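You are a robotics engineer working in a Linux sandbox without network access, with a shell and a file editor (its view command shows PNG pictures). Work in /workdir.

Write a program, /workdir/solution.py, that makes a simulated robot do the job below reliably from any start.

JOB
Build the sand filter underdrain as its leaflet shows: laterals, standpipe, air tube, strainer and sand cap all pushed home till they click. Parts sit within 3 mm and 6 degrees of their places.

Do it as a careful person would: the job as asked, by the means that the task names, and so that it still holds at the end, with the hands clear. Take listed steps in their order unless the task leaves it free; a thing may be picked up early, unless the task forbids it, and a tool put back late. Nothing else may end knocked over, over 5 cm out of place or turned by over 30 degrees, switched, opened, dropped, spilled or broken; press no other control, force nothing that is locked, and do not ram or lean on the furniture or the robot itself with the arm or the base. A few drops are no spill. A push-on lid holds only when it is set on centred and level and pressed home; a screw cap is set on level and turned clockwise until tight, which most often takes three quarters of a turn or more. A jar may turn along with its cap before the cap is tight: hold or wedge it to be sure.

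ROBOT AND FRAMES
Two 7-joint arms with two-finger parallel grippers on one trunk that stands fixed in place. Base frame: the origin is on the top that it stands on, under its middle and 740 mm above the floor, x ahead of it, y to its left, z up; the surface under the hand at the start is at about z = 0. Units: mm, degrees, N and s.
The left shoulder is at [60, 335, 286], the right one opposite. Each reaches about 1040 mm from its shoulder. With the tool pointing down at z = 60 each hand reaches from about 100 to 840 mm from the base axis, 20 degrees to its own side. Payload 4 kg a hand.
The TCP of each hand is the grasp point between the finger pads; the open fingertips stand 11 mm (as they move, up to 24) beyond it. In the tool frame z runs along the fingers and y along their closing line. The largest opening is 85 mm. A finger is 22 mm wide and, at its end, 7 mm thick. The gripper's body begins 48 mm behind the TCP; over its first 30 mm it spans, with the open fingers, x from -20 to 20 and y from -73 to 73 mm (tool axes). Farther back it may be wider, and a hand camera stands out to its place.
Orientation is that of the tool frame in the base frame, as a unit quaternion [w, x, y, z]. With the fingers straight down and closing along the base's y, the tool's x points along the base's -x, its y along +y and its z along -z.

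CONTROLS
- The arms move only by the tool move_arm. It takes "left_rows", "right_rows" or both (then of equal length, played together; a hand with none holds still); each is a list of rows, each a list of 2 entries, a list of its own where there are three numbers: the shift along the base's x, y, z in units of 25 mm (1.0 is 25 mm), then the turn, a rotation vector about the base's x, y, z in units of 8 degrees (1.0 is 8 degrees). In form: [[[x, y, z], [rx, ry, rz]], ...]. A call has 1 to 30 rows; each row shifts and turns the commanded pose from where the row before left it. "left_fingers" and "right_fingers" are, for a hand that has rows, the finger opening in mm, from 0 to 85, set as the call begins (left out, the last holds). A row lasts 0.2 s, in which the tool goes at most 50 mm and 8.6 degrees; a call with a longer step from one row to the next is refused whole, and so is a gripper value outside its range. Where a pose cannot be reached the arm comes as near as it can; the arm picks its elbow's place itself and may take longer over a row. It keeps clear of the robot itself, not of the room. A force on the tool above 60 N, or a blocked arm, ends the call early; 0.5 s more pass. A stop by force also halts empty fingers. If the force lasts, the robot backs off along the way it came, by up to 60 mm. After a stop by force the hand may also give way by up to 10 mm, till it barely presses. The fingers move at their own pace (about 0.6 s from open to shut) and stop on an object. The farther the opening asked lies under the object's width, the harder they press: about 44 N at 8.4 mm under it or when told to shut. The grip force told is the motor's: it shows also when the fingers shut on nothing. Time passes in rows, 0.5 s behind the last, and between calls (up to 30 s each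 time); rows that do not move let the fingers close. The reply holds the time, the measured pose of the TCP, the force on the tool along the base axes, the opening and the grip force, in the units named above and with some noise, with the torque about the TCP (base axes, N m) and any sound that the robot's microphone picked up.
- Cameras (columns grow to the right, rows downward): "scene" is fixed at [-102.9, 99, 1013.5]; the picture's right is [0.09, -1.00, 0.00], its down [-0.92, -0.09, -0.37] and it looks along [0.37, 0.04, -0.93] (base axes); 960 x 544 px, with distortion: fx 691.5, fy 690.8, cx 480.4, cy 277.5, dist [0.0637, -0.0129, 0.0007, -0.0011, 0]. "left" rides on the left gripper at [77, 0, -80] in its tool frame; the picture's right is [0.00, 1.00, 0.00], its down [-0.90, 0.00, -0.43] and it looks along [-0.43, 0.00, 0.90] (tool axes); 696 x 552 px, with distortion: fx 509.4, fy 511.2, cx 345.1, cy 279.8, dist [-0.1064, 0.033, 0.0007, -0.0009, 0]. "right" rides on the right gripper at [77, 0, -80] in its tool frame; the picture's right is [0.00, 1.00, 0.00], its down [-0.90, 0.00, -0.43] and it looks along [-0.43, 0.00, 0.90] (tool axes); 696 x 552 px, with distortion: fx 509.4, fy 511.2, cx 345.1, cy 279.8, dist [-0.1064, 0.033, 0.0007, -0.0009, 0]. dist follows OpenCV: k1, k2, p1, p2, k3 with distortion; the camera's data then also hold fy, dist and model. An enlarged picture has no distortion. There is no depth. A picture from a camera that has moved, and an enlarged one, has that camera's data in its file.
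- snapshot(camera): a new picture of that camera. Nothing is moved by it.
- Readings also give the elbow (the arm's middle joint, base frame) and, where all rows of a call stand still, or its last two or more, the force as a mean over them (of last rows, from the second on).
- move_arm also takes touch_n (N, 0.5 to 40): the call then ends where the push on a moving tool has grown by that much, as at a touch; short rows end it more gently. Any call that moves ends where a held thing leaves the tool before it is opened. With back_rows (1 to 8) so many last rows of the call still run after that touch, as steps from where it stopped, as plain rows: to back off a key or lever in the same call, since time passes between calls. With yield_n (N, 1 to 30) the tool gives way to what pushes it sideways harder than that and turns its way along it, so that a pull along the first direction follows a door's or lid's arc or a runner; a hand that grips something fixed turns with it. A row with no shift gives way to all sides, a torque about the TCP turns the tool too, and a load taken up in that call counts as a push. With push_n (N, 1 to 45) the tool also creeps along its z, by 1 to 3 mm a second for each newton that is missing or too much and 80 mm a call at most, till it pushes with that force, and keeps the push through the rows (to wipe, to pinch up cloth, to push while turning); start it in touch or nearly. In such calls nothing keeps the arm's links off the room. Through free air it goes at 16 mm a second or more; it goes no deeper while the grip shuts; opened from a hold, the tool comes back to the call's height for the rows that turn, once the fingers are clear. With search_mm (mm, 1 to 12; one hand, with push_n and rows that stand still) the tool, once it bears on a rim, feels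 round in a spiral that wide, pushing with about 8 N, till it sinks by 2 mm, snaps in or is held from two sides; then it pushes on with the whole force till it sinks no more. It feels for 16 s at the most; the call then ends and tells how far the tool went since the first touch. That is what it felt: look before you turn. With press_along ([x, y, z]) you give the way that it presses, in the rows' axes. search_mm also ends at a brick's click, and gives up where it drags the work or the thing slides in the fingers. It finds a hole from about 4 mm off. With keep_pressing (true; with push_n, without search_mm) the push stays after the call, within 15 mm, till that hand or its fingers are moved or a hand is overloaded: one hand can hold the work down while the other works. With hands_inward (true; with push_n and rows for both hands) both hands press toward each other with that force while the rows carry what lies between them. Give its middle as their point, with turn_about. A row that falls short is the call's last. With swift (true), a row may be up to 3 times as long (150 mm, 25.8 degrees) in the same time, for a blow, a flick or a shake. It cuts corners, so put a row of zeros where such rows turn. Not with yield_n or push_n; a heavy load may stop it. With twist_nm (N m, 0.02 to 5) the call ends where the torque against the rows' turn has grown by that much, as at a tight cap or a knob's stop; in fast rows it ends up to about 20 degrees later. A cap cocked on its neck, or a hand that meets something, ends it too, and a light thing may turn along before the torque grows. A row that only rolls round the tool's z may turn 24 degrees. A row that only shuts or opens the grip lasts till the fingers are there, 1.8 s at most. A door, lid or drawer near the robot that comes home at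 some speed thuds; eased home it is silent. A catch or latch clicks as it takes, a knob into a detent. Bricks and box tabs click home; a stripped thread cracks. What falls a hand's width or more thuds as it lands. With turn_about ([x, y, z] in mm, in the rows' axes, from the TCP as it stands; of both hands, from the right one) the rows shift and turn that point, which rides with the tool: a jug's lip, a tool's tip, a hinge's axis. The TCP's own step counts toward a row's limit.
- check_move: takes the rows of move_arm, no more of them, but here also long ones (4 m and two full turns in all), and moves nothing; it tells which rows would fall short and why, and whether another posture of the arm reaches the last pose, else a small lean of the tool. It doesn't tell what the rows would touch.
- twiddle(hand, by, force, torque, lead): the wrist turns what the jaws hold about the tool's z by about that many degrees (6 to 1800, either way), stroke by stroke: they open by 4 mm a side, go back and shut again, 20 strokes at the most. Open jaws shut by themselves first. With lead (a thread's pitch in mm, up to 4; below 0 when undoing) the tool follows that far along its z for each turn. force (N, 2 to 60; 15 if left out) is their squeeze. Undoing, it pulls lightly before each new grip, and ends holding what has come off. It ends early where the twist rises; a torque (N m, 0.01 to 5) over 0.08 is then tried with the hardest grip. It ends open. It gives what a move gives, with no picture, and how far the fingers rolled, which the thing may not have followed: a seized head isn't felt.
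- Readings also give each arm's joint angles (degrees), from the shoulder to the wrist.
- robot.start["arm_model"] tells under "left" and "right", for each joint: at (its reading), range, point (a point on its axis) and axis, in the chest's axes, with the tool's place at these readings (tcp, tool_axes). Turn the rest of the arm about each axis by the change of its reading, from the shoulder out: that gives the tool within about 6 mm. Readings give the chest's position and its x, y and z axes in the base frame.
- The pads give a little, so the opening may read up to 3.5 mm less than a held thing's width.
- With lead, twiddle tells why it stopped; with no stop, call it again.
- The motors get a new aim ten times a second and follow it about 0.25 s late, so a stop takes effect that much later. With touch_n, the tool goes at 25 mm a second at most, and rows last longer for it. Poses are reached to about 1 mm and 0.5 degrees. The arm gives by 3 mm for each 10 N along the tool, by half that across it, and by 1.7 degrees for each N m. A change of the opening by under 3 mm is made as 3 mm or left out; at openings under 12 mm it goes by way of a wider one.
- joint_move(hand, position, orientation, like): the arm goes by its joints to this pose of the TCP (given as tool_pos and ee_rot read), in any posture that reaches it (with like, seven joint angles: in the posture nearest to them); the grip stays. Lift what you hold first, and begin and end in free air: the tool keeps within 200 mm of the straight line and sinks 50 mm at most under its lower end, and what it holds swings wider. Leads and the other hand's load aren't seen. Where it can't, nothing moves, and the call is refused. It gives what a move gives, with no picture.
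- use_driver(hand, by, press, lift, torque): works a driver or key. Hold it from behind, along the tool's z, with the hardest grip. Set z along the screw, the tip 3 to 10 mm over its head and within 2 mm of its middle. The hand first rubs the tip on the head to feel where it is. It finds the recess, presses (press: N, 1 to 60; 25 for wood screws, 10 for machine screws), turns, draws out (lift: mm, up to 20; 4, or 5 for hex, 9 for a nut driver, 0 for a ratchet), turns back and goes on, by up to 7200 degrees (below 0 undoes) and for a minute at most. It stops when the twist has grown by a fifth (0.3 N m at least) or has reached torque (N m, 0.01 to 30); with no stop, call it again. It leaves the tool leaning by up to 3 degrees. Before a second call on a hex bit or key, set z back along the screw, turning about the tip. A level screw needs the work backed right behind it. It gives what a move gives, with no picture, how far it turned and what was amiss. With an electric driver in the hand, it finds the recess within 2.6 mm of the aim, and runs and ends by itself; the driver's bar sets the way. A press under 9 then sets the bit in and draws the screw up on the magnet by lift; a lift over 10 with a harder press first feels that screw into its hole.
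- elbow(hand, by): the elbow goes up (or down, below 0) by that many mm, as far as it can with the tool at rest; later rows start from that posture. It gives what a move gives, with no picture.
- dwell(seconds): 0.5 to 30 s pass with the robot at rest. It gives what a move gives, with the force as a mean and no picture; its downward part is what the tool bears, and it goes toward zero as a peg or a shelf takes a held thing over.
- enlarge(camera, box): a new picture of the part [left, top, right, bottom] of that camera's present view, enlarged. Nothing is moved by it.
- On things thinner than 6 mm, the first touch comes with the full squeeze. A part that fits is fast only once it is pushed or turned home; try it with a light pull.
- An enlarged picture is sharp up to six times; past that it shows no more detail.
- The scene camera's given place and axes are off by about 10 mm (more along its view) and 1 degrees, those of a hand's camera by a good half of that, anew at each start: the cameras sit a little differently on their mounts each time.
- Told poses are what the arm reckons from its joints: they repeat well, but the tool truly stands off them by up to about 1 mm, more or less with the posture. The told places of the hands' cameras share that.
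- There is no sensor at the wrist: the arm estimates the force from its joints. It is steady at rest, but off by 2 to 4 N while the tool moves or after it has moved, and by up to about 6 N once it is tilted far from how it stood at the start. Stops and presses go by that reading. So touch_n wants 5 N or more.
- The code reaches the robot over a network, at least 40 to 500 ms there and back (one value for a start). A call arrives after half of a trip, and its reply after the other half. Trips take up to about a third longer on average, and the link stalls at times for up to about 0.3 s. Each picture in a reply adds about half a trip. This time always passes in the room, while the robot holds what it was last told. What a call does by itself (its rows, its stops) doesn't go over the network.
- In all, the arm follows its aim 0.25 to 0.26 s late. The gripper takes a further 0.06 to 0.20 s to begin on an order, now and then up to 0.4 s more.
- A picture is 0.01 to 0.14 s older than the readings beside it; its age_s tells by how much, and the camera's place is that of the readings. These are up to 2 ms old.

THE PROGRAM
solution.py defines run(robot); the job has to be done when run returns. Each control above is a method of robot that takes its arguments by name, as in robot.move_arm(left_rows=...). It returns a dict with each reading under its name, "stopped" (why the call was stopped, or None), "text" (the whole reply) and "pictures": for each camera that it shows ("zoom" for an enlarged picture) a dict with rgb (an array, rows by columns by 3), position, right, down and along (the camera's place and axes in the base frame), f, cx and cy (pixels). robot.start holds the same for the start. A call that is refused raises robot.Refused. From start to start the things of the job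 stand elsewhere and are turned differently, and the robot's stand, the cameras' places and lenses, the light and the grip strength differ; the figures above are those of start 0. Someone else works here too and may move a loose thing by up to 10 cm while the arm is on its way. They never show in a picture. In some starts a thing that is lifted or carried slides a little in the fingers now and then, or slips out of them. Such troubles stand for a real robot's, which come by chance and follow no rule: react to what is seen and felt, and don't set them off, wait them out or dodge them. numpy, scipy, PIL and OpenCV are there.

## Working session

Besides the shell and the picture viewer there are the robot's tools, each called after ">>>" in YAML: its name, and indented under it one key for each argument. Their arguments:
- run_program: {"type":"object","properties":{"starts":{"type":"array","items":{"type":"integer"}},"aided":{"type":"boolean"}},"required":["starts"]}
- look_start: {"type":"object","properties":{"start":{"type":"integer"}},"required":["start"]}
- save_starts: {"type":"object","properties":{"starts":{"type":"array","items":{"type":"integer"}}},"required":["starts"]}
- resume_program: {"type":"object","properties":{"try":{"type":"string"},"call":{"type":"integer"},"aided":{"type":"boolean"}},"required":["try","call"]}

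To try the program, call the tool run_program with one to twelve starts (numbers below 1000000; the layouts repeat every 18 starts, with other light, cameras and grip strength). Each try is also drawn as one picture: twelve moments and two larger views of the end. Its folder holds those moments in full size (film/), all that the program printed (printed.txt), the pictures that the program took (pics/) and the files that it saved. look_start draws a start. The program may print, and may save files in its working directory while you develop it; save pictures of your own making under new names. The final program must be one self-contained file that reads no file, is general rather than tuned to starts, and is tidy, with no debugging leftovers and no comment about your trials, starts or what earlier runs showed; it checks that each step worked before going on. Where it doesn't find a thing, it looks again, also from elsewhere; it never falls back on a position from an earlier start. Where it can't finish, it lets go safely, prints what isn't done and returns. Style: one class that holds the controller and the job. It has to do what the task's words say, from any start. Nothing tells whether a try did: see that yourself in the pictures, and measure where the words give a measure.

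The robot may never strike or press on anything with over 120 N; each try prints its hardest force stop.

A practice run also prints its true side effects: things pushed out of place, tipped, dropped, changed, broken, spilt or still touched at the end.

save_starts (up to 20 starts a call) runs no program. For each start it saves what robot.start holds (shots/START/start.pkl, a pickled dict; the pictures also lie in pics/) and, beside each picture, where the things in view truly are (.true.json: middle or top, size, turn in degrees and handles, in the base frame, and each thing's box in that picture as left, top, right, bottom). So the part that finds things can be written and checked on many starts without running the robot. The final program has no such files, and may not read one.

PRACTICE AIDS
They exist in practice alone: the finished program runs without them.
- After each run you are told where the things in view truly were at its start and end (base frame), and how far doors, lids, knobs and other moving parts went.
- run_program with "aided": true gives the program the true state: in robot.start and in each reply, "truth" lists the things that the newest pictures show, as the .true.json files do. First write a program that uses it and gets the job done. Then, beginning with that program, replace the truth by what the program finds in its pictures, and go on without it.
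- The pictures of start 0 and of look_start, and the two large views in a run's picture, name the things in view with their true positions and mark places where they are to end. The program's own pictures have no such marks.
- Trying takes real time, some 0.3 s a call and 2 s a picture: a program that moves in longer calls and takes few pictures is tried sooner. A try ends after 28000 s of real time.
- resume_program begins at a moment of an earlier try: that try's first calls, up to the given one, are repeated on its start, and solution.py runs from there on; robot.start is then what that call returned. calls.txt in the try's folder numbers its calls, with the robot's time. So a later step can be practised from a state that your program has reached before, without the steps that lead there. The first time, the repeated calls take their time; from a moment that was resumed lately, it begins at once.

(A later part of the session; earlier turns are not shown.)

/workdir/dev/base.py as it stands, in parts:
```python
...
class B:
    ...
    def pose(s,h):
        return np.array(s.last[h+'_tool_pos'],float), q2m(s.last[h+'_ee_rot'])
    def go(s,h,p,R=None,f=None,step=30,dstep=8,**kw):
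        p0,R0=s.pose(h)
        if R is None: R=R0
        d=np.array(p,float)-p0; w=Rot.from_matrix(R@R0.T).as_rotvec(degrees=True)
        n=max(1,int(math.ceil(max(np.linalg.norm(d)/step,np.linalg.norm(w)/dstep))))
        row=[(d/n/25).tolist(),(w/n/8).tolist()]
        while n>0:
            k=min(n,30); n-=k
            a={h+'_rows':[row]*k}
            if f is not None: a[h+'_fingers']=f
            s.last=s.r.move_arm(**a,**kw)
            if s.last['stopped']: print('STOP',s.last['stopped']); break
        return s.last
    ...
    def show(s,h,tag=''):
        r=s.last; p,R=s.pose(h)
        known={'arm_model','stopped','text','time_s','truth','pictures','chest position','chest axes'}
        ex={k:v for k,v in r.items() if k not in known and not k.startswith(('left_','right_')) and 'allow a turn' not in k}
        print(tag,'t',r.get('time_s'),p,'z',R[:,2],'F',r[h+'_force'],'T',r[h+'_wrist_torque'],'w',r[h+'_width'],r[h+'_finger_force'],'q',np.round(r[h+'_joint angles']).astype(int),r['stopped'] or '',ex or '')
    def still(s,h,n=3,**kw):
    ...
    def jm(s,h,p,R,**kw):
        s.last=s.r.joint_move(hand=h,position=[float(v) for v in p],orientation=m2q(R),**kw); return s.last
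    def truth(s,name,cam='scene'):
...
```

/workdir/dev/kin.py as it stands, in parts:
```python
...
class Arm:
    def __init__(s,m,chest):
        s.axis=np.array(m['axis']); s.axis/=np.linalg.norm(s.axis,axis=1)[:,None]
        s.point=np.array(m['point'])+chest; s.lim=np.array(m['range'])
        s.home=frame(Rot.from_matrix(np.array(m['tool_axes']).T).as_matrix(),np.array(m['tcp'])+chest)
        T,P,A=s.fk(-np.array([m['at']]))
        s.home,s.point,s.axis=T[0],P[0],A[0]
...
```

View /workdir/pics/a.png

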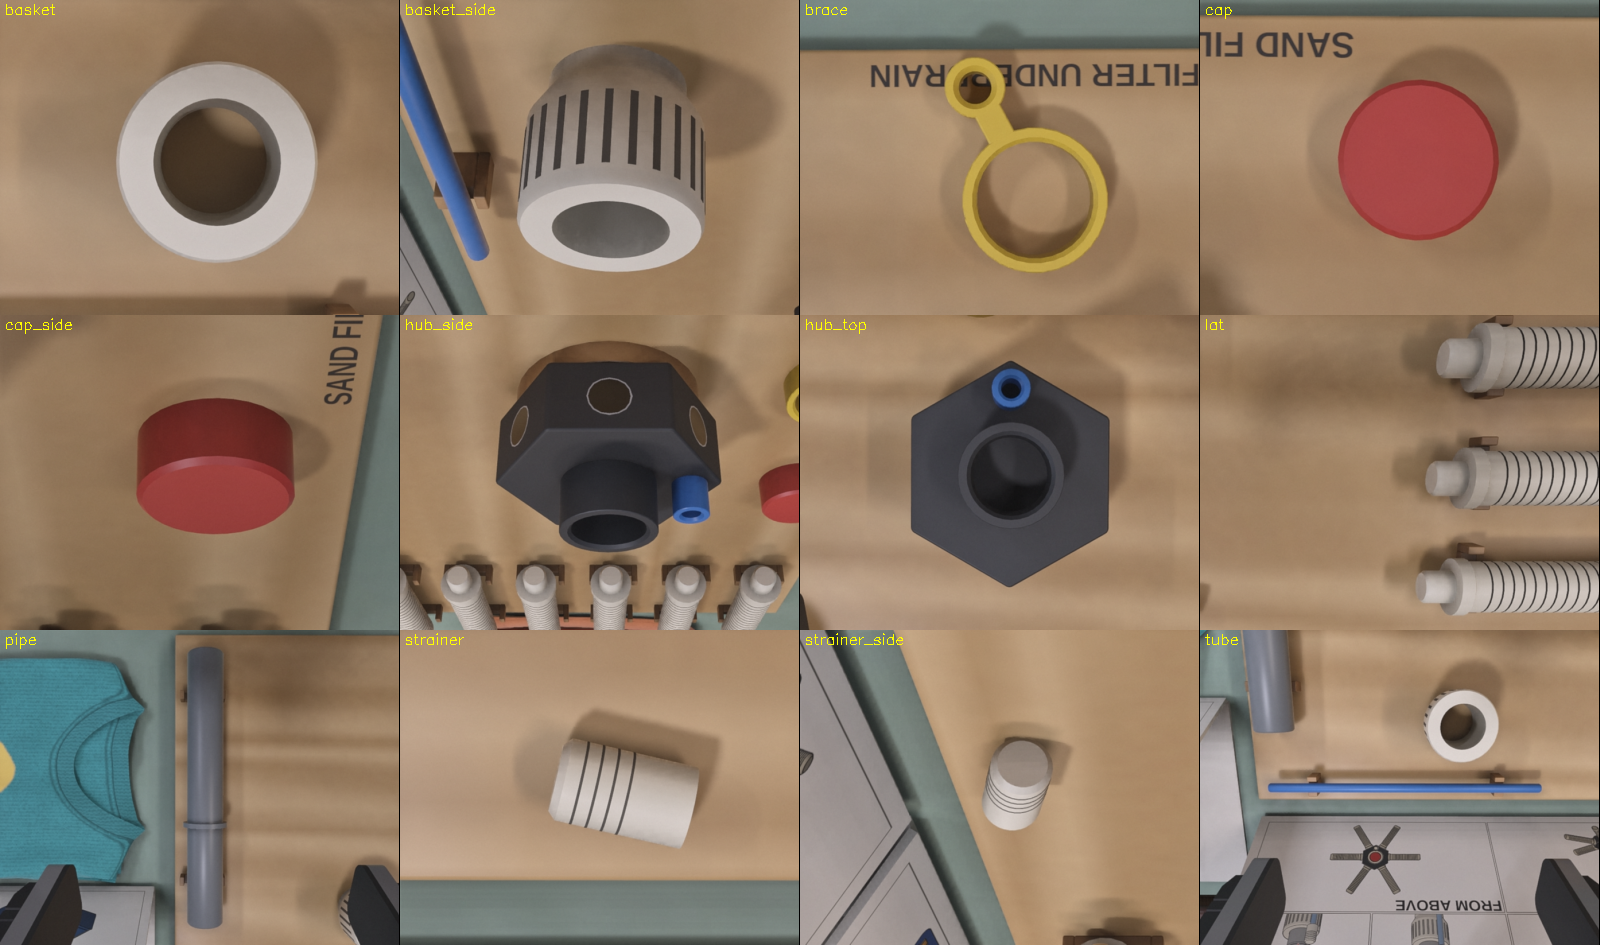

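View /workdir/runs/004_start0/leafB.png

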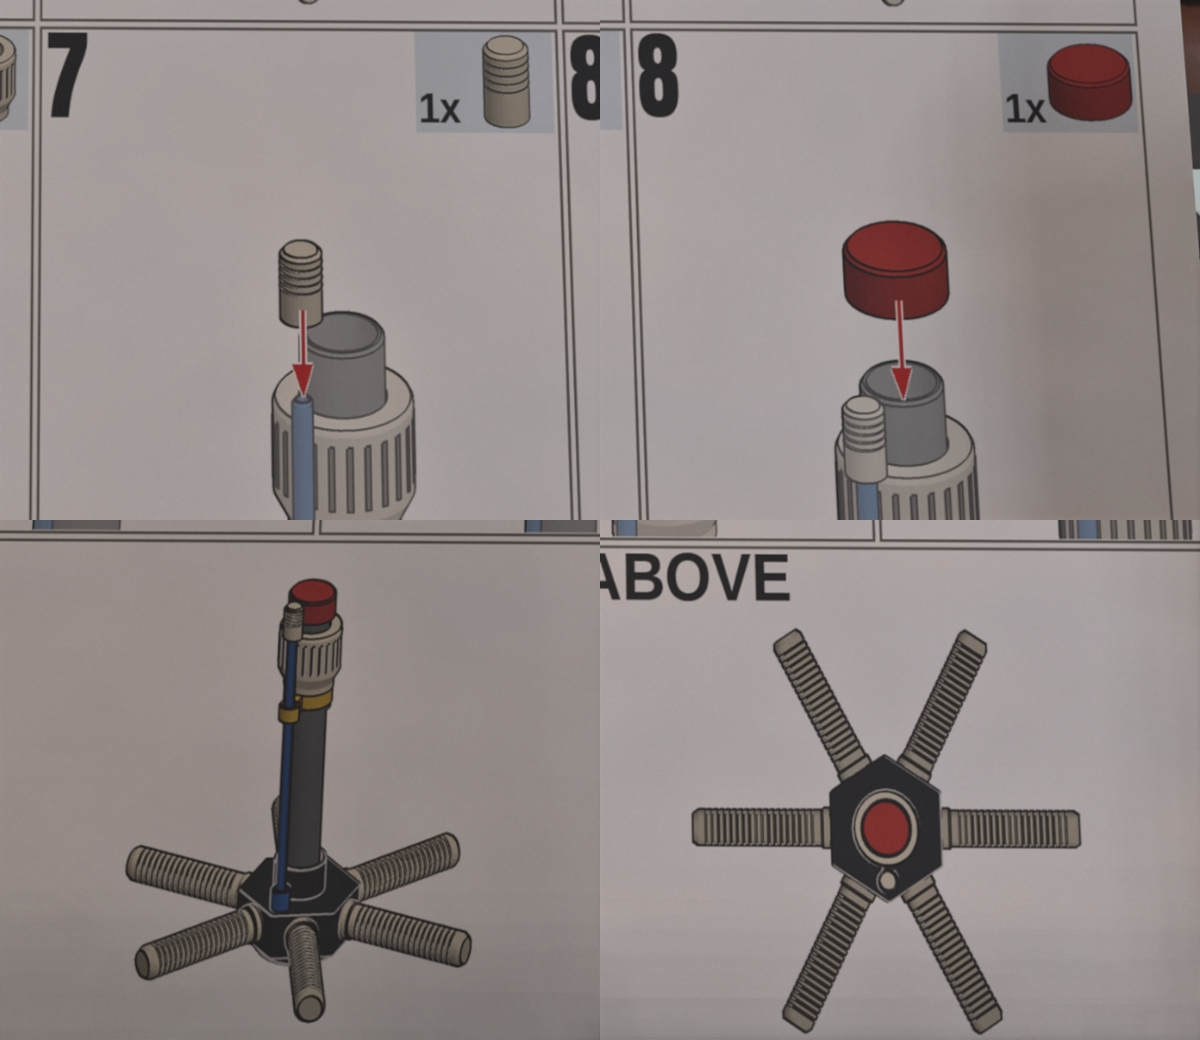

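```bash
mkdir -p /workdir/src; cd /workdir/src
cat > 00_head.py <<'E'
"""Builds the sand filter underdrain in the order of its leaflet.

The parts are found with the hand cameras, by colour and by fitting their outlines to the
pictures. Grips and arm paths are chosen against a model of the table. Each part is measured
in the hand over its seat, slid in gently and then pushed till it clicks.
Lengths are in mm, angles in degrees, forces in N; a pose is a 4 x 4 matrix.
"""
from types import SimpleNamespace as Record

import cv2
import numpy as np
from numpy.linalg import inv, norm
from scipy.ndimage import gaussian_filter1d
from scipy.optimize import least_squares
from scipy.sparse.csgraph import dijkstra
from scipy.spatial.distance import cdist
from scipy.spatial.transform import Rotation

X, Y, Z = np.eye(3)
OTHER = {"left": "right", "right": "left"}


def turn(axis, degrees):
    return Rotation.from_rotvec(np.multiply.outer(np.radians(degrees), axis)).as_matrix()


def frame(position=(0, 0, 0), rotation=np.eye(3)):
    position, rotation = np.asarray(position, float), np.asarray(rotation, float)
    pose = np.zeros(np.broadcast_shapes(position.shape[:-1], rotation.shape[:-2]) + (4, 4))
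    pose[..., :3, :3], pose[..., :3, 3], pose[..., 3, 3] = rotation, position, 1
    return pose


def spin(axis, degrees):
    return frame(rotation=turn(axis, degrees))


def moved(pose, points):
    return points @ pose[..., :3, :3].swapaxes(-1, -2) + pose[..., None, :3, 3]


def unit(vectors):
    return vectors / np.maximum(norm(vectors, axis=-1, keepdims=True), 1e-9)


def screw(step):
    """The pose for a step of three shifts and a rotation vector."""
    return frame(step[..., :3], Rotation.from_rotvec(step[..., 3:], degrees=True).as_matrix())


def block(xs, ys, zs, pose=np.eye(4)):
    """A solid is its pose and (half sizes in x, y and z, corner radius, bore radius)."""
    spans = np.array([xs, ys, zs], float)
    return pose @ frame(spans.mean(1)), (*np.ptp(spans, axis=1) / 2, 0, 0)


def barrel(radius, low, high, bore=0, pose=np.eye(4)):
    return pose @ frame((0, 0, (low + high) / 2)), (radius, radius, (high - low) / 2, radius, bore)


def distance(solids, points, limit):
    """Signed distance from each point to the nearest solid, up to a limit."""
    flat = points.reshape(-1, 3)
    best = np.broadcast_to(limit, points.shape[:-1]).astype(float).ravel()
    columns = flat.T.copy()
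    for pose, (a, b, h, corner, bore) in solids:
        extent = np.abs(pose[:3, :3]) @ (a, b, h)
        near = np.flatnonzero(np.abs(columns[2] - pose[2, 3]) < extent[2] + best.clip(0))
        for k in (1, 0):
            near = near[np.abs(columns[k, near] - pose[k, 3]) < extent[k] + best[near].clip(0)]
        if len(near):
            x, y, z = np.abs((flat[near] - pose[:3, 3]) @ pose[:3, :3]).T
            u, v = x - a + corner, y - b + corner
            side = np.hypot(u.clip(0), v.clip(0)) + np.maximum(u, v).clip(None, 0) - corner
            if bore:
                side = np.maximum(side, bore - np.hypot(x, y))
            end = z - h
            gap = np.hypot(side.clip(0), end.clip(0)) + np.maximum(side, end).clip(None, 0)
            best[near] = np.minimum(best[near], gap)
    return best.reshape(points.shape[:-1])


def finger_reach(width):
    """How far the fingertips stand beyond the TCP at this opening."""
    return min(24.0, np.sqrt(57.15 ** 2 - (width / 2 - 4.9) ** 2) - 32)


def hand_balls(width, play=0):
    """The gripper as rows of (x, y, z, radius), from that opening to one wider by play."""
    tip, y = finger_reach(width), (width + play) / 2
    finger = [(x, y + 3.5, tip - z, 4) for x in (-8, 0, 8) for z in (3.2, 11, 20, 30)]
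    finger += [(x, y + 9, tip - z, 5) for x in (-4, 4) for z in (11, 22, 33)]
    finger += [(x, y + out, tip - 49, 11) for x in (-8, 8) for out in (5, 19)]
    finger += [(0, (y + 80) / 2, -58, 14), (0, 54, -80, 17)]
    finger += [(x, 11, -60, 13) for x in (-9, 9)] + [(0, 22, -84, 25)]
    body = [(0, 0, z, 46) for z in (-125, -160, -195)]
    body += [(-42, 0, -102, 28), (82, 0, -101, 25), (52, 0, -116, 22)]
    body += [(58, side, -155, 31) for side in (-26, 26)]
    return np.array(finger + [(x, -y, z, r) for x, y, z, r in finger] + body, float)


E
cat > 30_arm.py <<'E'
    # ------------------------------------------------------------------ kinematics

    def read_arm(self, hand):
        """The joint axes of an arm with all its joints at zero."""
        model, chest = self.now["arm_model"][hand], np.array(self.now["chest position"])
        axes = Rotation.from_matrix(np.array(model["tool_axes"]).T).as_matrix()
        arm = self.arms[hand] = Record(
            axes=unit(np.array(model["axis"])), points=model["point"] + chest,
            tool=frame(model["tcp"] + chest, axes), limit=np.array(model["range"], float).T)
        arm.tool, arm.points, arm.axes = (
            v[0] for v in self.forward(hand, -np.array([model["at"]])))
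        arm.shoulder = np.append(arm.points[0, :2], arm.points[1, 2])
        arm.lengths = np.diff([*arm.points[[1, 3, 5], 2], arm.tool[2, 3]])
        picture = self.now["pictures"][hand]
        arm.mount = inv(self.tool(hand)) @ self.camera_pose(picture)
        arm.correction, arm.load = np.eye(4), None

    def joints(self, hand):
        return np.array(self.now[hand + "_joint angles"], float)

    def tool(self, hand):
        rotation = Rotation.from_quat(np.roll(self.now[hand + "_ee_rot"], -1))
        return frame(self.now[hand + "_tool_pos"], rotation.as_matrix())

    def forward(self, hand, postures):
        """Tool poses, points on the joint axes and those axes, for rows of joint angles."""
        arm = self.arms[hand]
        pose = np.tile(np.eye(4), (len(postures), 1, 1))
        points, axes = [], []
        for axis, point, angles in zip(arm.axes, arm.points, postures.T):
            axes.append(pose[:, :3, :3] @ axis)
            points.append(pose[:, :3, :3] @ point + pose[:, :3, 3])
            rotation = turn(axis, angles)
            pose = pose @ frame(point - rotation @ point, rotation)
        return pose @ arm.tool, np.stack(points, 1), np.stack(axes, 1)

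    def follow(self, hand, postures, goals):
        """The nearest postures that reach the goals, and which of them are sound."""
        for _ in range(5):
            pose, points, axes = self.forward(hand, postures)
            twist = Rotation.from_matrix(goals[:, :3, :3] @ pose[:, :3, :3].swapaxes(1, 2))
            miss = np.c_[(goals - pose)[:, :3, 3] / 300, twist.as_rotvec()]
            rates = np.concatenate([np.cross(axes, pose[:, None, :3, 3] - points) / 300, axes], 2)
            square = rates.swapaxes(1, 2) @ rates + 1e-4 * np.eye(6)
            step = (rates @ np.linalg.solve(square, miss[..., None]))[..., 0]
            step /= np.maximum(1, np.abs(step).max(1, keepdims=True) / 0.4)
            postures = postures + np.degrees(step)
        low, high = self.arms[hand].limit
        inside = ((postures > low + 5) & (postures < high - 5)).all(1)
        return postures, inside & (norm(miss, axis=1) < 0.003)

    def postures(self, hand, goals):
        """Postures for each goal, over the elbow's places: (the goals' indices, postures)."""
        arm = self.arms[hand]
        upper, fore, wrist = arm.lengths
        index, swivel, shoulder_side, wrist_side = (v.ravel() for v in np.meshgrid(
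            np.arange(len(goals)), np.radians([-70, -45, -20, 0, 20, 45, 70]), [1, -1], [1, -1]))
        goals = goals[index]
        span = goals[:, :3, 3] - wrist * goals[:, :3, 2] - arm.shoulder
        length, ahead = norm(span, axis=1, keepdims=True), unit(span)
        along = (upper ** 2 - fore ** 2 + length ** 2) / (2 * length)
        aside = unit(np.cross(Z, ahead))
        out = np.cos(swivel)[:, None] * np.cross(ahead, aside) + np.sin(swivel)[:, None] * aside
        elbow = along * ahead + np.sqrt((upper ** 2 - along ** 2).clip(1)) * out
        angles, rotation = [], np.tile(np.eye(3), (len(goals), 1, 1))
        for link, side in ((elbow, shoulder_side), (span - elbow, 1), (goals[:, :3, 2], wrist_side)):
            x, y, z = np.einsum("nji,nj->in", rotation, link)
            angles += list(np.degrees([np.arctan2(side * y, side * x),
                                       side * np.arctan2(np.hypot(x, y), z)]))
            rotation = rotation @ turn(Z, angles[-2]) @ turn(Y, angles[-1])
        rest = rotation.swapaxes(1, 2) @ goals[:, :3, :3] @ arm.tool[:3, :3].T
        angles.append(np.degrees(np.arctan2(rest[:, 1, 0], rest[:, 0, 0])))
        guess = np.array(angles).T * np.sign(arm.axes[:, 1] + arm.axes[:, 2])
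        keep = ((guess > arm.limit[0]) & (guess < arm.limit[1])).all(1)
        if not keep.any():
            return index[keep], guess[keep]
        found, sound = self.follow(hand, guess[keep], goals[keep])
        return index[keep][sound], found[sound]

    def strength(self, hand, postures, direction):
        """The push along a direction that the wrist joints can bear."""
        pose, points, axes = self.forward(hand, postures)
        levers = np.cross(axes, pose[:, None, :3, 3] - points)[:, 4:] @ direction
        return WRIST_TORQUE / np.abs(levers).max(1).clip(1)

    def awkwardness(self, hand, postures):
        """A cost for nearness to joint limits and to singular postures."""
        low, high = self.arms[hand].limit
        limits = np.exp(-np.minimum(postures - low, high - postures) / 8).sum(-1)
        straight = np.exp(-(postures[..., [1, 3, 5]] / (10, 30, 15)) ** 2).sum(-1)
        return 60 * limits + 40 * straight + 20 * (postures[..., 5] < 0)

    # ------------------------------------------------------------------ clearance

    def solids(self, without=()):
        """The room and all that stands in it."""
        found = list(self.room)
        for thing in self.things:
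            if thing.pose is not None and not any(thing is t for t in without):
                found += self.solids_of(thing.kind, thing.pose)
        return found

    @staticmethod
    def solids_of(kind, pose):
        return [(pose @ local, size) for local, size in KINDS[kind].solids]

    @staticmethod
    def part_balls(kind, pose):
        shape = KINDS[kind]
        count = int(np.ceil(shape.length / max(shape.radius, 10)))
        centres = np.outer((np.arange(count) + 0.5) * shape.length / count, Z)
        balls = np.c_[centres, np.full(count, shape.radius)]
        if kind == "brace":
            balls = np.r_[balls, [(-TUBE_OFFSET, 0, 6, 9)]]
        return np.c_[moved(pose, balls[:, :3]), balls[:, 3]]

    def carried_balls(self, hand):
        """The gripper as it is now, with what it holds, in the tool's frame."""
        balls, load = hand_balls(self.now[hand + "_width"]), self.arms[hand].load
        return balls if load is None else np.r_[balls, self.part_balls(load.kind, load.grip)]

    def arm_balls(self, hand, postures, carried):
        """Centres and radii of balls along the upper arm, the forearm, the wrist and the hand."""
        pose, points, _ = self.forward(hand, postures)
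        shoulder = np.broadcast_to(self.arms[hand].shoulder, points[:, 3].shape)
        flange = pose[:, :3, 3] - 225 * pose[:, :3, 2]
        chain = [shoulder, points[:, 3], points[:, 5], flange]
        links = [np.linspace(a, b, n + 1, axis=1)[:, 1:]
                 for a, b, n in zip(chain, chain[1:], (UPPER_ARM_BALLS, 7, 2))]
        centres = np.concatenate(links + [moved(pose, carried[:, :3])], 1)
        return centres, np.r_[[58] * UPPER_ARM_BALLS, [56] * 7, [48] * 2, carried[:, 3]]

    def gaps(self, hand, postures, carried, solids, other=None):
        """For each posture, the free space round each ball; other is the other arm's posture."""
        centres, radii = self.arm_balls(hand, postures, carried)
        gaps = distance(solids, centres, radii + 40) - radii
        other = self.joints(OTHER[hand]) if other is None else other
        others, sizes = self.arm_balls(OTHER[hand], other[None], self.carried_balls(OTHER[hand]))
        big = radii > 10
        apart = cdist(centres[:, big].reshape(-1, 3), others[0, sizes > 10]) - sizes[sizes > 10]
        apart = apart.min(1).reshape(len(postures), -1) - radii[big] - ARMS_APART
        gaps[:, big] = np.minimum(gaps[:, big], apart)
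        beyond = slice(UPPER_ARM_BALLS + 7, None)
        shoulder = self.arms[hand].shoulder
        upper = unit(centres[:, :1] - shoulder)
        offset = centres[:, beyond] - shoulder
        along = (offset * upper).sum(2, keepdims=True).clip(0, self.arms[hand].lengths[0])
        own = norm(offset - along * upper, axis=2) - radii[beyond] - 60
        gaps[:, beyond] = np.minimum(gaps[:, beyond], own)
        gaps[:, :3] = 40
        return gaps

    def stations(self, hand, paths, carried, solids, other=None):
        """Ways to take the tool along short paths of poses, from a posture at the first pose.

        Gives the indices of the paths that can be followed, the postures and their costs.
        """
        index, room = np.arange(len(paths)), np.zeros(len(paths))
        for k in range(paths.shape[1]):
            gaps = distance(solids, moved(paths[index, k], carried[:, :3]), carried[:, 3] + 20)
            gaps -= carried[:, 3]
            room[index] += 8 * np.exp(-gaps.clip(0) / 4).sum(1) / paths.shape[1]
            index = index[gaps.min(1, initial=1) > 0.5]
        nothing = index[:0], np.zeros((0, paths.shape[1], 7)), np.zeros(0)
        if not len(index):
            return nothing
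        chosen, first = self.postures(hand, paths[index, 0])
        index, track = index[chosen], first[:, None]
        cost = room[index]
        for k in range(paths.shape[1]):
            if not len(index):
                return nothing
            posture, sound = self.follow(hand, track[:, -1], paths[index, k])
            gap = self.gaps(hand, posture, carried[carried[:, 3] > 20], solids, other).min(1)
            swing = np.abs(posture - track[:, -1]).max(1)
            cost = cost + 0.3 * swing + (self.awkwardness(hand, posture)
                                         + 60 * np.exp(-gap.clip(0) / 12)) / paths.shape[1]
            keep = sound & (gap > 3) & (swing < 45)
            index, cost = index[keep], cost[keep]
            track = np.concatenate([track, posture[:, None]], 1)[keep]
        return index, track[:, 1:], cost

    @staticmethod
    def effort(starts, goals):
        """The cost of going by the joints from each start to each goal."""
        weights = np.array([1, 1, 0.8, 0.8, 0.6, 0.8, 0.4])
        return 0.35 * cdist(np.atleast_2d(starts) * weights, np.atleast_2d(goals) * weights)

    def route(self, hand, goal):
        """Postures that lead to the goal through free air, from a lazily checked road map."""
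        solids, carried = self.solids(), self.carried_balls(hand)
        ends = np.array([self.joints(hand), goal])
        at_ends = self.gaps(hand, ends, carried, solids).min(1)

        def free(postures):
            needed = (at_ends - 2 + 0.7 * cdist(postures, ends)).min(1).clip(None, FREE_AIR)
            return self.gaps(hand, postures, carried, solids).min(1) > needed

        def passable(a, b):
            return free(np.linspace(a, b, int(np.abs(a - b).max() / 2) + 2)).all()

        if passable(*ends):
            return [goal]
        low, high = self.arms[hand].limit
        for spread in (15, 35, 70):
            anchors = np.r_[ends, ends, ends]
            raised = frame(np.outer([50, 50, 120, 120, 220, 220], Z)) @ self.forward(hand, anchors)[0]
            anchors = np.r_[ends, self.follow(hand, anchors, raised)[0]]
            first, second = anchors[self.random.integers(len(anchors), size=(2, 250))]
            mixed = first + self.random.random((250, 1)) * (second - first)
            mixed += self.random.normal(size=(250, 7)) * spread * self.random.random((250, 1))
            nodes = np.r_[anchors[2:], mixed].clip(low + 8, high - 8)
            nodes = np.r_[ends, nodes[free(nodes)][:90]]
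            lengths, checked = self.effort(nodes, nodes) + 4, set()
            for _ in range(250):
                before = dijkstra(lengths, indices=1, return_predecessors=True)[1]
                if before[0] < 0:
                    break
                path = [0]
                while path[-1] != 1:
                    path.append(before[path[-1]])
                for a, b in zip(path, path[1:]):
                    if (a, b) not in checked and not passable(nodes[a], nodes[b]):
                        lengths[a, b] = lengths[b, a] = 0
                        lengths[[a, b]] *= 1.03
                        break
                    checked.add((a, b))
                else:
                    return list(nodes[path[1:]])
        raise Trouble(f"the {hand} arm finds no free way")

    # ------------------------------------------------------------------ motion

    def command(self, control, **arguments):
        """Calls a control and keeps its readings; gives the reason for a stop, if any."""
        self.now = getattr(self.robot, control)(**arguments)
        self.clicked = self.clicked or "snap" in str(self.now.get("heard"))
        return self.now["stopped"]

    def rows(self, hand, rows, fingers=None, **options):
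        if fingers is not None:
            options[hand + "_fingers"] = float(np.clip(fingers, 0, 85))
        rows = (np.reshape(rows, (-1, 2, 3)) / [[25], [8]]).tolist()
        return self.command("move_arm", **{hand + "_rows": rows}, **options)

    def set_fingers(self, hand, width):
        self.rows(hand, np.zeros(6), fingers=width)

    def slide(self, hand, goal, pace=25, **options):
        """Takes the tool straight to a pose, by at most pace mm a row."""
        pose = self.tool(hand)
        twist = Rotation.from_matrix(goal[:3, :3] @ pose[:3, :3].T).as_rotvec(degrees=True)
        step = np.r_[(goal - pose)[:3, 3], twist]
        count = min(30, int(max(norm(step[:3]) / pace, norm(twist) / 5)) + 1)
        return self.rows(hand, [step / count] * count, **options)

    def stride(self, hand, posture, splits=2):
        """One short move by the joints; a refused one is split up, and at last done straight."""
        start, pose = self.joints(hand), self.forward(hand, posture[None])[0][0]
        quaternion = np.roll(Rotation.from_matrix(pose[:3, :3]).as_quat(), 1)
        try:
            stopped = self.command("joint_move", hand=hand, position=pose[:3, 3].tolist(),
                                   orientation=quaternion.tolist(), like=posture.tolist())
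        except self.robot.Refused:
            if splits:
                self.stride(hand, (start + posture) / 2, splits - 1)
                return self.stride(hand, posture, splits - 1)
            stopped = self.slide(hand, pose)
        if stopped:
            raise Trouble(f"the {hand} arm was stopped on its way: {stopped}")

    def travel(self, hand, goal):
        """Takes the arm to a posture, in strides short enough to stay on the planned way."""
        for _ in range(4):
            if np.abs(goal - self.joints(hand)).max() < 1:
                return
            for corner in self.route(hand, goal):
                start = self.joints(hand)
                count = int((np.abs(corner - start) / STRIDE).max()) + 1
                for posture in np.linspace(start, corner, count + 1)[1:]:
                    self.stride(hand, posture)
                    astray = np.abs(posture - self.joints(hand)).max() > 20
                    if astray:
                        break
                if astray:
                    break
            else:
                return
        raise Trouble(f"the {hand} arm does not follow its way")

    def rest_posture(self, hand):
        """Where the arm waits, beside the board and above all that stands there."""
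        goals = frame(REST[hand], turn(Z, np.arange(0, 360, 30)) @ turn(Y, 180))
        postures = self.postures(hand, goals)[1]
        cost = self.effort(self.joints(hand), postures)[0] + self.awkwardness(hand, postures)
        return postures[np.argmin(cost + 0.3 * np.abs(postures[:, [2, 4]]).sum(1))]

    def rest(self, hand):
        if norm(self.tool(hand)[:3, 3] - REST[hand]) > 20:
            self.travel(hand, self.rest_posture(hand))

    def aim_camera(self, hand, target, reach, headings, slants):
        """Points a hand's camera at a target from that far away, if it can.

        The headings are those of the picture's top; slants are tilts of the view about x and y.
        """
        views = np.array([turn(X, a) @ turn(Y, b) @ turn(Z, heading - 90) @ turn(X, 180)
                          for heading in headings for a, b in slants])
        cameras = frame(target - reach * views[:, :, 2], views)
        solids = self.solids()
        index, track, cost = self.stations(hand, (cameras @ inv(self.arms[hand].mount))[:, None],
                                           self.carried_balls(hand) + (0, 0, 0, 15), solids)
        if not len(index):
            return False
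        slant = np.tile(norm(np.subtract(slants, slants[0]), axis=1), len(headings))
        cost += self.effort(self.joints(hand), track[:, 0])[0] + 2 * slant[index]
        self.travel(hand, track[np.argmin(cost), 0])
        return True

E
cat > 10_models.py <<'E'
WRIST_TORQUE = 9000     # N mm that a wrist joint bears
UPPER_ARM_BALLS = 8
ARMS_APART = 15         # extra room between the two arms
FREE_AIR = 25           # room kept on the way from one place to another
STRIDE = np.array([25, 25, 30, 30, 35, 30, 60])
REST = {"left": (340, 640, 400), "right": (340, -500, 400)}
TUBE_OFFSET = 36        # from the standpipe's axis to the air tube's
BOARD_TOP = 9
AT_TUBE = frame((-TUBE_OFFSET, 0, 0))

# The table and the robot's own stand, in the base frame.
STAND = [
    block((-900, 1500), (-1500, 1500), (-200, 0)),
    barrel(52, 0, 55), barrel(28, 50, 120), block((-115, 80), (-30, 30), (92, 120)),
    barrel(24, 0, 235, pose=frame((5, 0, 113), turn(Y, -12.4))),
    barrel(28, 0, 700, pose=frame((-45, 0, 340), turn(Y, -4.8))),
    *[barrel(58, 0, 300, pose=frame((60, y, 0))) for y in (-332, 332)],
]

# What stands round the board, in its frame: leaflets behind it, clothes and a rack beside it.
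SURROUNDINGS = [
    block((0, 200), (-320, 550), (0, 335), frame((180, 0, -BOARD_TOP), turn(Y, 36))),
    block((0, 200), (-730, -322), (0, 310), frame((73, 0, -BOARD_TOP), turn(Y, 36))),
    block((-200, 80), (-640, -335), (-BOARD_TOP, 14)),
    block((-200, 180), (325, 720), (-BOARD_TOP, 14)),
    block((-450, -100), (-900, -600), (-BOARD_TOP, 250)),
]

KINDS = {
    "board": Record(solids=[
        block((-165, 165), (-310, 310), (-BOARD_TOP, 0)), barrel(47, 0, 10, 43, frame((-20, 0, 0))),
        *[block((-146, 150), (y - 5, y + 5), (0, 18)) for y in (205, 279)],
        *[block((x - 5, x + 5), (-307, -257), (0, 18)) for x in (-102, 62)],
        *[block((140, 158), (y - 4, y + 4), (0, 18)) for y in (-255, -97)]]),
    "hub": Record(length=70, radius=51, solids=[
        *[block((-25.4, 25.4), (-44, 44), (12, 46), spin(Z, a)) for a in (0, 60, 120)],
        barrel(42, 0, 12), barrel(21, 46, 70, 16.5), barrel(7.5, 46, 62, 4.2, AT_TUBE)]),
    "lateral": Record(length=124, radius=14, solids=[
        barrel(8, 0, 14), barrel(14, 14, 20), barrel(12.2, 20, 124)]),
    "standpipe": Record(length=240, radius=18, solids=[
        barrel(16, 0, 240, 13.5), barrel(19.5, 150, 154)]),
    "air tube": Record(length=232, radius=5, solids=[barrel(4, 0, 232)]),
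    "brace": Record(length=12, radius=20.5, solids=[
        barrel(20.5, 0, 12, 17), barrel(8.5, 0, 12, 5, AT_TUBE), block((-29, -19), (-4, 4), (2, 10))]),
    "basket": Record(length=50, radius=25, solids=[barrel(20.5, 0, 14, 16.5), barrel(25, 14, 50, 16.5)]),
    "strainer": Record(length=26, radius=8, solids=[barrel(8, 0, 26)]),
    "cap": Record(length=18, radius=20, solids=[barrel(20, 0, 14, 16.3), barrel(20, 14, 18)]),
}

Trouble = RuntimeError


E
cat > 20_class.py <<'E'
class Builder:
    """The controller and the job."""

    def __init__(self, robot):
        self.robot, self.now = robot, robot.start
        self.random = np.random.default_rng(0)
        self.clicked = False
        self.arms = {}
        for hand in OTHER:
            self.read_arm(hand)
        self.room = STAND + [block((80, 900), (-900, 900), (0, 200))]
        self.things = []

    @staticmethod
    def camera_pose(picture):
        axes = np.array([picture["right"], picture["down"], picture["along"]]).T
        return frame(picture["position"], Rotation.from_matrix(axes).as_matrix())

E
cat > ../dev/build.sh <<'E'
#!/bin/bash
cd /workdir; cat src/[0-9]*.py > dev/main.py; python3 -c "import sys; sys.path.insert(0,'dev'); import main" && wc -l dev/main.py
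E
chmod +x ../dev/build.sh; ../dev/build.sh
cat > ../dev/fake.py <<'E'
"""kinematic stand-in for the robot, for planner tests"""
import pickle, json, glob, numpy as np, copy
import main as M
from main import *
np.set_printoptions(precision=1, suppress=True, linewidth=170)
def truth(s):
    d={}
    for f in sorted(glob.glob(f'/workdir/shots/{s}/pics/*.true.json')):
        for t in json.load(open(f))['things']:
            d.setdefault((t['name'],tuple(t['centre'])),t)
    return list(d.values())
class Fake:
    class Refused(Exception): pass
    def __init__(s,n):
        s.start=pickle.load(open(f'/workdir/shots/{n}/start.pkl','rb')); s.state={k:v for k,v in s.start.items() if k!='pictures'}
        s.k=Builder(s); s.t=0; s.calls=0
    def setq(s,h,q):
        T=s.k.forward(h,np.array([q],float))[0][0]
        s.state[h+'_joint angles']=list(q); s.state[h+'_tool_pos']=T[:3,3].tolist(); s.state[h+'_ee_rot']=np.roll(Rotation.from_matrix(T[:3,:3]).as_quat(),1).tolist()
    def reply(s):
        s.calls+=1; s.state['stopped']=None; s.state['time_s']=s.t; s.k.now=dict(s.state); return dict(s.state)
    def joint_move(s,hand,position,orientation,like):
        s.t+=0.9+np.abs(np.array(like)-s.state[hand+'_joint angles']).max()/20; s.setq(hand,like); return s.reply()
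    def dwell(s,seconds): s.t+=seconds; return s.reply()
    def move_arm(s,**kw):
        for h in OTHER:
            if h+'_fingers' in kw: s.state[h+'_width']=kw[h+'_fingers']
            q=np.array(s.state[h+'_joint angles'],float); T=s.k.forward(h,q[None])[0][0]
            for sh,r in kw.get(h+'_rows',[]):
                T=frame(T[:3,3]+25*np.array(sh),Rotation.from_rotvec(8*np.array(r),degrees=True).as_matrix()@T[:3,:3]); q=s.k.follow(h,q[None],T[None])[0][0]; s.t+=0.2
            s.setq(h,q)
        s.t+=0.7; return s.reply()
E
cat > ../dev/t1.py <<'E'
import sys,time; sys.path.insert(0,'/workdir/dev')
from fake import *
for s in (0,2):
    r=Fake(s); b=Builder(r); H=np.array([t['centre'] for t in truth(s) if 'hub' in t['name']][0]); H[2]=9
    SL=[(a,c) for a in (0,-10,10,-20,20) for c in (0,-10,10,-20,20)]
    for h in OTHER:
        t=time.time()
        b.room=STAND + [block((80, 900), (-900, 900), (0, 200))]
        b.rest(OTHER[h]); print('rest',OTHER[h],b.joints(OTHER[h]),r.t)
        print(h,b.aim_camera(h,np.array([260,85,0]),560,(0,),SL),b.joints(h),b.tool(h)[:3,3],(b.tool(h)@b.arms[h].mount)[:3,2],r.t,time.time()-t)
        B=frame(H+(20,0,0)); b.room=STAND+[(B@p,z) for p,z in SURROUNDINGS]; b.things=[Record(kind='board',pose=B),Record(kind='hub',pose=frame(H))]
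        for head,sl,d in ((0,(0,0),330),(70,(-20,0),200),(-70,(20,0),200),(0,(0,30),180),(0,(0,-15),180)):
            t=time.time(); print('  ',b.aim_camera(h,H+(0,0,45),d,(head,head-15,head+15),np.array(SL)+sl),b.joints(h),b.tool(h)[:3,3],b.tool(h)[:3,2]*10,round(r.t),round(time.time()-t,1))
        b.travel(h,b.rest_posture(h))
E
python3 ../dev/t1.py
```

```text
490 dev/main.py
rest right [ 77.9 -27.6  73.6  89.2  26.7  98.3 117.9] 6.403353736849505
left True [ -9.  -24.3 -53.1  91.7  -1.8  84.7 -44.7] [224.4  84.1 454.5] [-0.  0. -1.] 14.192456998390728 0.04412961006164551
   True [-40.  -30.6 -75.7 116.1 -11.6  56.  -47.6] [285.9 100.  278.5] [ 4.1  1.1 -9. ] 18 0.1
   True [ -85.8  -39.4 -100.9  115.9  -38.3   61.   -82.8] [317.8 109.  155. ] [  0.4   0.9 -10. ] 23 0.1
   True [-88.1 -37.4 -95.3 122.6 -49.9  61.2 104.2] [316.  110.9 154.9] [  0.4  -0.9 -10. ] 36 0.1
   True [-101.6  -40.8 -102.9  118.6  -51.2   68.2   37.7] [327.3 118.4 135.8] [-0.9 -1.1 -9.9] 41 0.1
   True [ -76.9  -31.5 -140.8  126.    25.6   34.8 -102.2] [279.5  87.7 122.4] [ 4.9  2.6 -8.3] 51 0.1
rest left [ -48.    14.3    0.    72.8   -0.    92.9 -101.9] 62.054706914200096
right True [117.5  16.9  47.8  69.2  11.7  91.  -70.8] [225.5  85.1 455.3] [ 0. -0. -1.] 75.089483764117 0.026600360870361328
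   True [100.2  30.   35.7  81.8   8.8  70.4 -86.5] [286.7 119.  279.3] [ 4.2 -1.1 -9. ] 77 0.1
   True [91.7 34.2 34.3 97.  -8.8 46.3 -0.3] [300.1 116.1 153.2] [ 2.5  0.2 -9.7] 83 0.1
   True [  91.6   34.3   34.2   96.7   -6.9   48.5 -116.4] [300.3 104.  153.3] [ 2.5 -0.2 -9.7] 91 0.1
   True [ 73.5  40.8  29.7  84.6 -25.1  64.  -37.4] [327.8 110.1 136.5] [ -0.8   0.  -10. ] 96 0.1
   True [  88.4   42.3    0.    98.1   48.7   58.  -137.9] [268.4 119.  118.2] [ 6.3 -1.1 -7.6] 104 0.1
rest right [ 77.8 -27.6  73.5  89.2  26.7  98.2 117.9] 6.457106089119792
left True [ -9.1 -24.3 -53.3  91.7  -1.6  84.6 -45.1] [225.1  83.8 454.7] [-0.  0. -1.] 19.264718983907464 0.03943371772766113
   True [-26.8 -30.4 -74.  117.1 -12.3  54.6 -44. ] [235.1  58.8 278.7] [ 4.3 -0.  -9. ] 22 0.1
   True [-58.2 -37.3 -94.9 125.9 -38.8  45.8 -72.6] [251.   64.9 153. ] [ 2.5  0.2 -9.7] 25 0.1
   True [ -71.5  -20.3 -123.   126.9  -11.3   32.6   11.8] [249.   53.8 152.5] [ 2.5 -0.2 -9.7] 31 0.1
   True [-102.3  -26.8 -135.4  115.8  -27.2   51.6  -17.5] [277.2  58.8 136.2] [ -0.8  -0.  -10. ] 34 0.1
   True [ -65.9  -28.9 -138.2  127.7   22.8   31.4 -111.2] [230.2  49.8 125.5] [ 4.9  1.1 -8.6] 41 0.1
rest left [ -48.1   14.3    0.1   72.9   -0.    92.9 -101.9] 52.296206094708566
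right True [117.3  17.   47.5  69.1  11.8  91.1 -70.9] [225.4  85.8 455.2] [-0. -0. -1.] 65.33644892915885 0.02624797821044922
   True [113.6  23.8  43.5  93.4  10.1  68.3 -91.5] [236.8  69.7 279.2] [ 4.2 -1.1 -9. ] 67 0.1
   True [102.5  28.4  40.5 109.5  -8.   41.3  -3.4] [249.5  66.3 153. ] [ 2.5  0.2 -9.7] 74 0.1
   True [ 102.    28.6   40.2  108.9   -6.3   44.  -119.3] [250.8  54.5 153.3] [ 2.5 -0.2 -9.7] 81 0.1
   True [ 79.6  38.1  31.4  91.2 -21.   65.3 -55.2] [278.8  69.7 135.7] [-0.9 -1.1 -9.9] 86 0.1
   True [  74.9   42.9  -30.1  106.9   61.6   72.  -157.6] [218.5  69.7 118. ] [ 6.4 -1.1 -7.6] 94 0.1
```

```bash
cd /workdir; python3 - <<'E'
import re
p='src/30_arm.py'; s=open(p).read()
s=s.replace('''        return 60 * limits + 40 * straight + 20 * (postures[..., 5] < 0)''','''        flipped = (postures[..., [1, 5]] < 0).sum(-1)
        return 60 * limits + 30 * straight + 30 * flipped + 0.25 * np.abs(postures[..., 2])''')
s=s.replace('''postures[np.argmin(cost + 0.3 * np.abs(postures[:, [2, 4]]).sum(1))]''','''postures[np.argmin(cost + 0.5 * np.abs(postures[:, [2, 4, 6]]).sum(1))]''')
open(p,'w').write(s)
p='src/10_models.py'; s=open(p).read()
s=s.replace('REST = {"left": (340, 640, 400), "right": (340, -500, 400)}','REST = {"left": (380, 640, 400), "right": (440, -480, 400)}')
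open(p,'w').write(s)
E
dev/build.sh; python3 dev/t1.py | head -14
cat > solution.py <<'E'
import sys, time, pickle
sys.path.insert(0,'/workdir/dev')
from main import *
np.set_printoptions(precision=1, suppress=True, linewidth=170)
NAMES={'tube brace':'brace','diffuser basket':'basket','air strainer':'strainer','sand cap':'cap'}
def run(robot):
    b=Builder(robot); log=[]
    SL=[(a,c) for a in (0,-10,10,-20,20) for c in (0,-10,10,-20,20)]
    def snap(h,tag,box=None):
        r=robot.snapshot(camera=h) if box is None else robot.enlarge(camera=h,box=box)
        p=r['pictures'][h if box is None else 'zoom']
        log.append(dict(tag=tag,hand=h,pic=p,tool=b.tool(h),width=b.now[h+'_width'],truth=r.get('truth'),q={k:b.joints(k) for k in OTHER}))
        return r
    def zoom(h,tag,P,size):
        T=b.tool(h)@b.arms[h].mount; c=moved(inv(T),np.array([P],float))[0]; u=np.array([345,280])+510*c[:2]/c[2]; r=size*510/c[2]
        u=np.clip(u,(r*1.26,r),(696-r*1.26,552-r))
        snap(h,tag,[int(u[0]-r*1.26),int(u[1]-r),int(u[0]+r*1.26),int(u[1]+r)])
    t0=time.time()
    for h in ('right','left'):
        b.rest(OTHER[h])
        b.aim_camera(h,np.array([270,85,0]),560,(0,),SL); b.command('dwell',seconds=0.5)
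        r=snap(h,'over'); tr=r['truth']
        H=np.array([t['centre'] for t in tr if 'hub' in t['name']][0]); H[2]=9
        B=frame(H+(20,0,0)); b.room=STAND+[(B@p,z) for p,z in SURROUNDINGS]; b.things=[Record(kind='board',pose=B),Record(kind='hub',pose=frame(H))]
        loose={NAMES[t['name']]:np.array(t['centre']) for t in tr if t['name'] in NAMES}
        if h=='right':
            for k,P in loose.items(): zoom(h,'zoom '+k,P,55)
        for head,sl,d in ((70,(-20,0),200),(0,(0,30),170),(-70,(20,0),200)):
            ok=b.aim_camera(h,H+(0,0,45),d,(head,head-15,head+15),np.array(SL)+sl); b.command('dwell',seconds=0.5)
            snap(h,'hub'); print(h,ok,b.joints(h),b.now['time_s'],round(time.time()-t0))
        if h=='left':
            for k,P in loose.items():
                ok=b.aim_camera(h,P,190,(0,40,-40,80,-80),[(0,20),(20,0),(-20,0),(0,-20)]); b.command('dwell',seconds=0.5)
                snap(h,'close '+k); print(k,ok,b.joints(h),b.now['time_s'],round(time.time()-t0))
    pickle.dump(log,open('log.pkl','wb'))
E
```

```text
491 dev/main.py
rest right [-21.7  13.    0.1  74.5  -0.   92.5  -8.3] 9.768378316756568
left True [ 66.6  13.5   0.1  68.1  18.3 100.7 -62. ] [303.9   5.3 446.8] [-0.2  0.2 -1. ] 16.693300005769423 0.0419619083404541
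   True [ 74.3  12.4   0.1 106.9  29.6  72.4 -99. ] [285.9  61.1 273.4] [ 4.1  2.7 -8.7] 20 0.1
   True [  45.2   17.9    0.   117.4    7.2   47.2 -135.5] [317.8 109.  155. ] [  0.4   0.9 -10. ] 24 0.1
   True [ 37.7  13.5   0.  124.1  -4.8  37.6  51.5] [316.  110.9 154.9] [  0.4  -0.9 -10. ] 37 0.1
   True [ 30.7  19.7   0.  120.  -12.4  42.3  -7.9] [327.3 118.4 135.8] [-0.9 -1.1 -9.9] 41 0.1
   True [  78.    26.7    0.1  126.8   46.6   47.3 -129.1] [279.5  87.7 122.4] [ 4.9  2.6 -8.3] 50 0.1
rest left [-44.2  18.3   0.   67.3  -0.   94.4 -15.7] 60.254629689287746
right True [ 85.4  14.4   0.1  68.   25.4  94.8 -82.5] [225.5  85.1 455.3] [-0. -0. -1.] 70.10614143436018 0.023041486740112305
   True [  78.4   27.6    0.    80.8   26.4   74.8 -101.1] [286.7 119.  279.3] [ 4.2 -1.1 -9. ] 72 0.1
   True [ 69.4  31.5  -0.   96.   17.6  47.5 -23.2] [300.1 116.1 153.2] [ 2.5  0.2 -9.7] 78 0.1
   True [  69.4   31.6    0.    95.8   18.1   50.1 -138.3] [300.3 104.  153.3] [ 2.5 -0.2 -9.7] 85 0.1
   True [ 56.2  38.7   0.   83.8  -4.4  60.1 -54. ] [327.8 110.1 136.5] [ -0.8   0.  -10. ] 91 0.1
   True [  88.4   42.3    0.    98.1   48.7   58.  -137.9] [268.4 119.  118.2] [ 6.3 -1.1 -7.6] 98 0.1
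```

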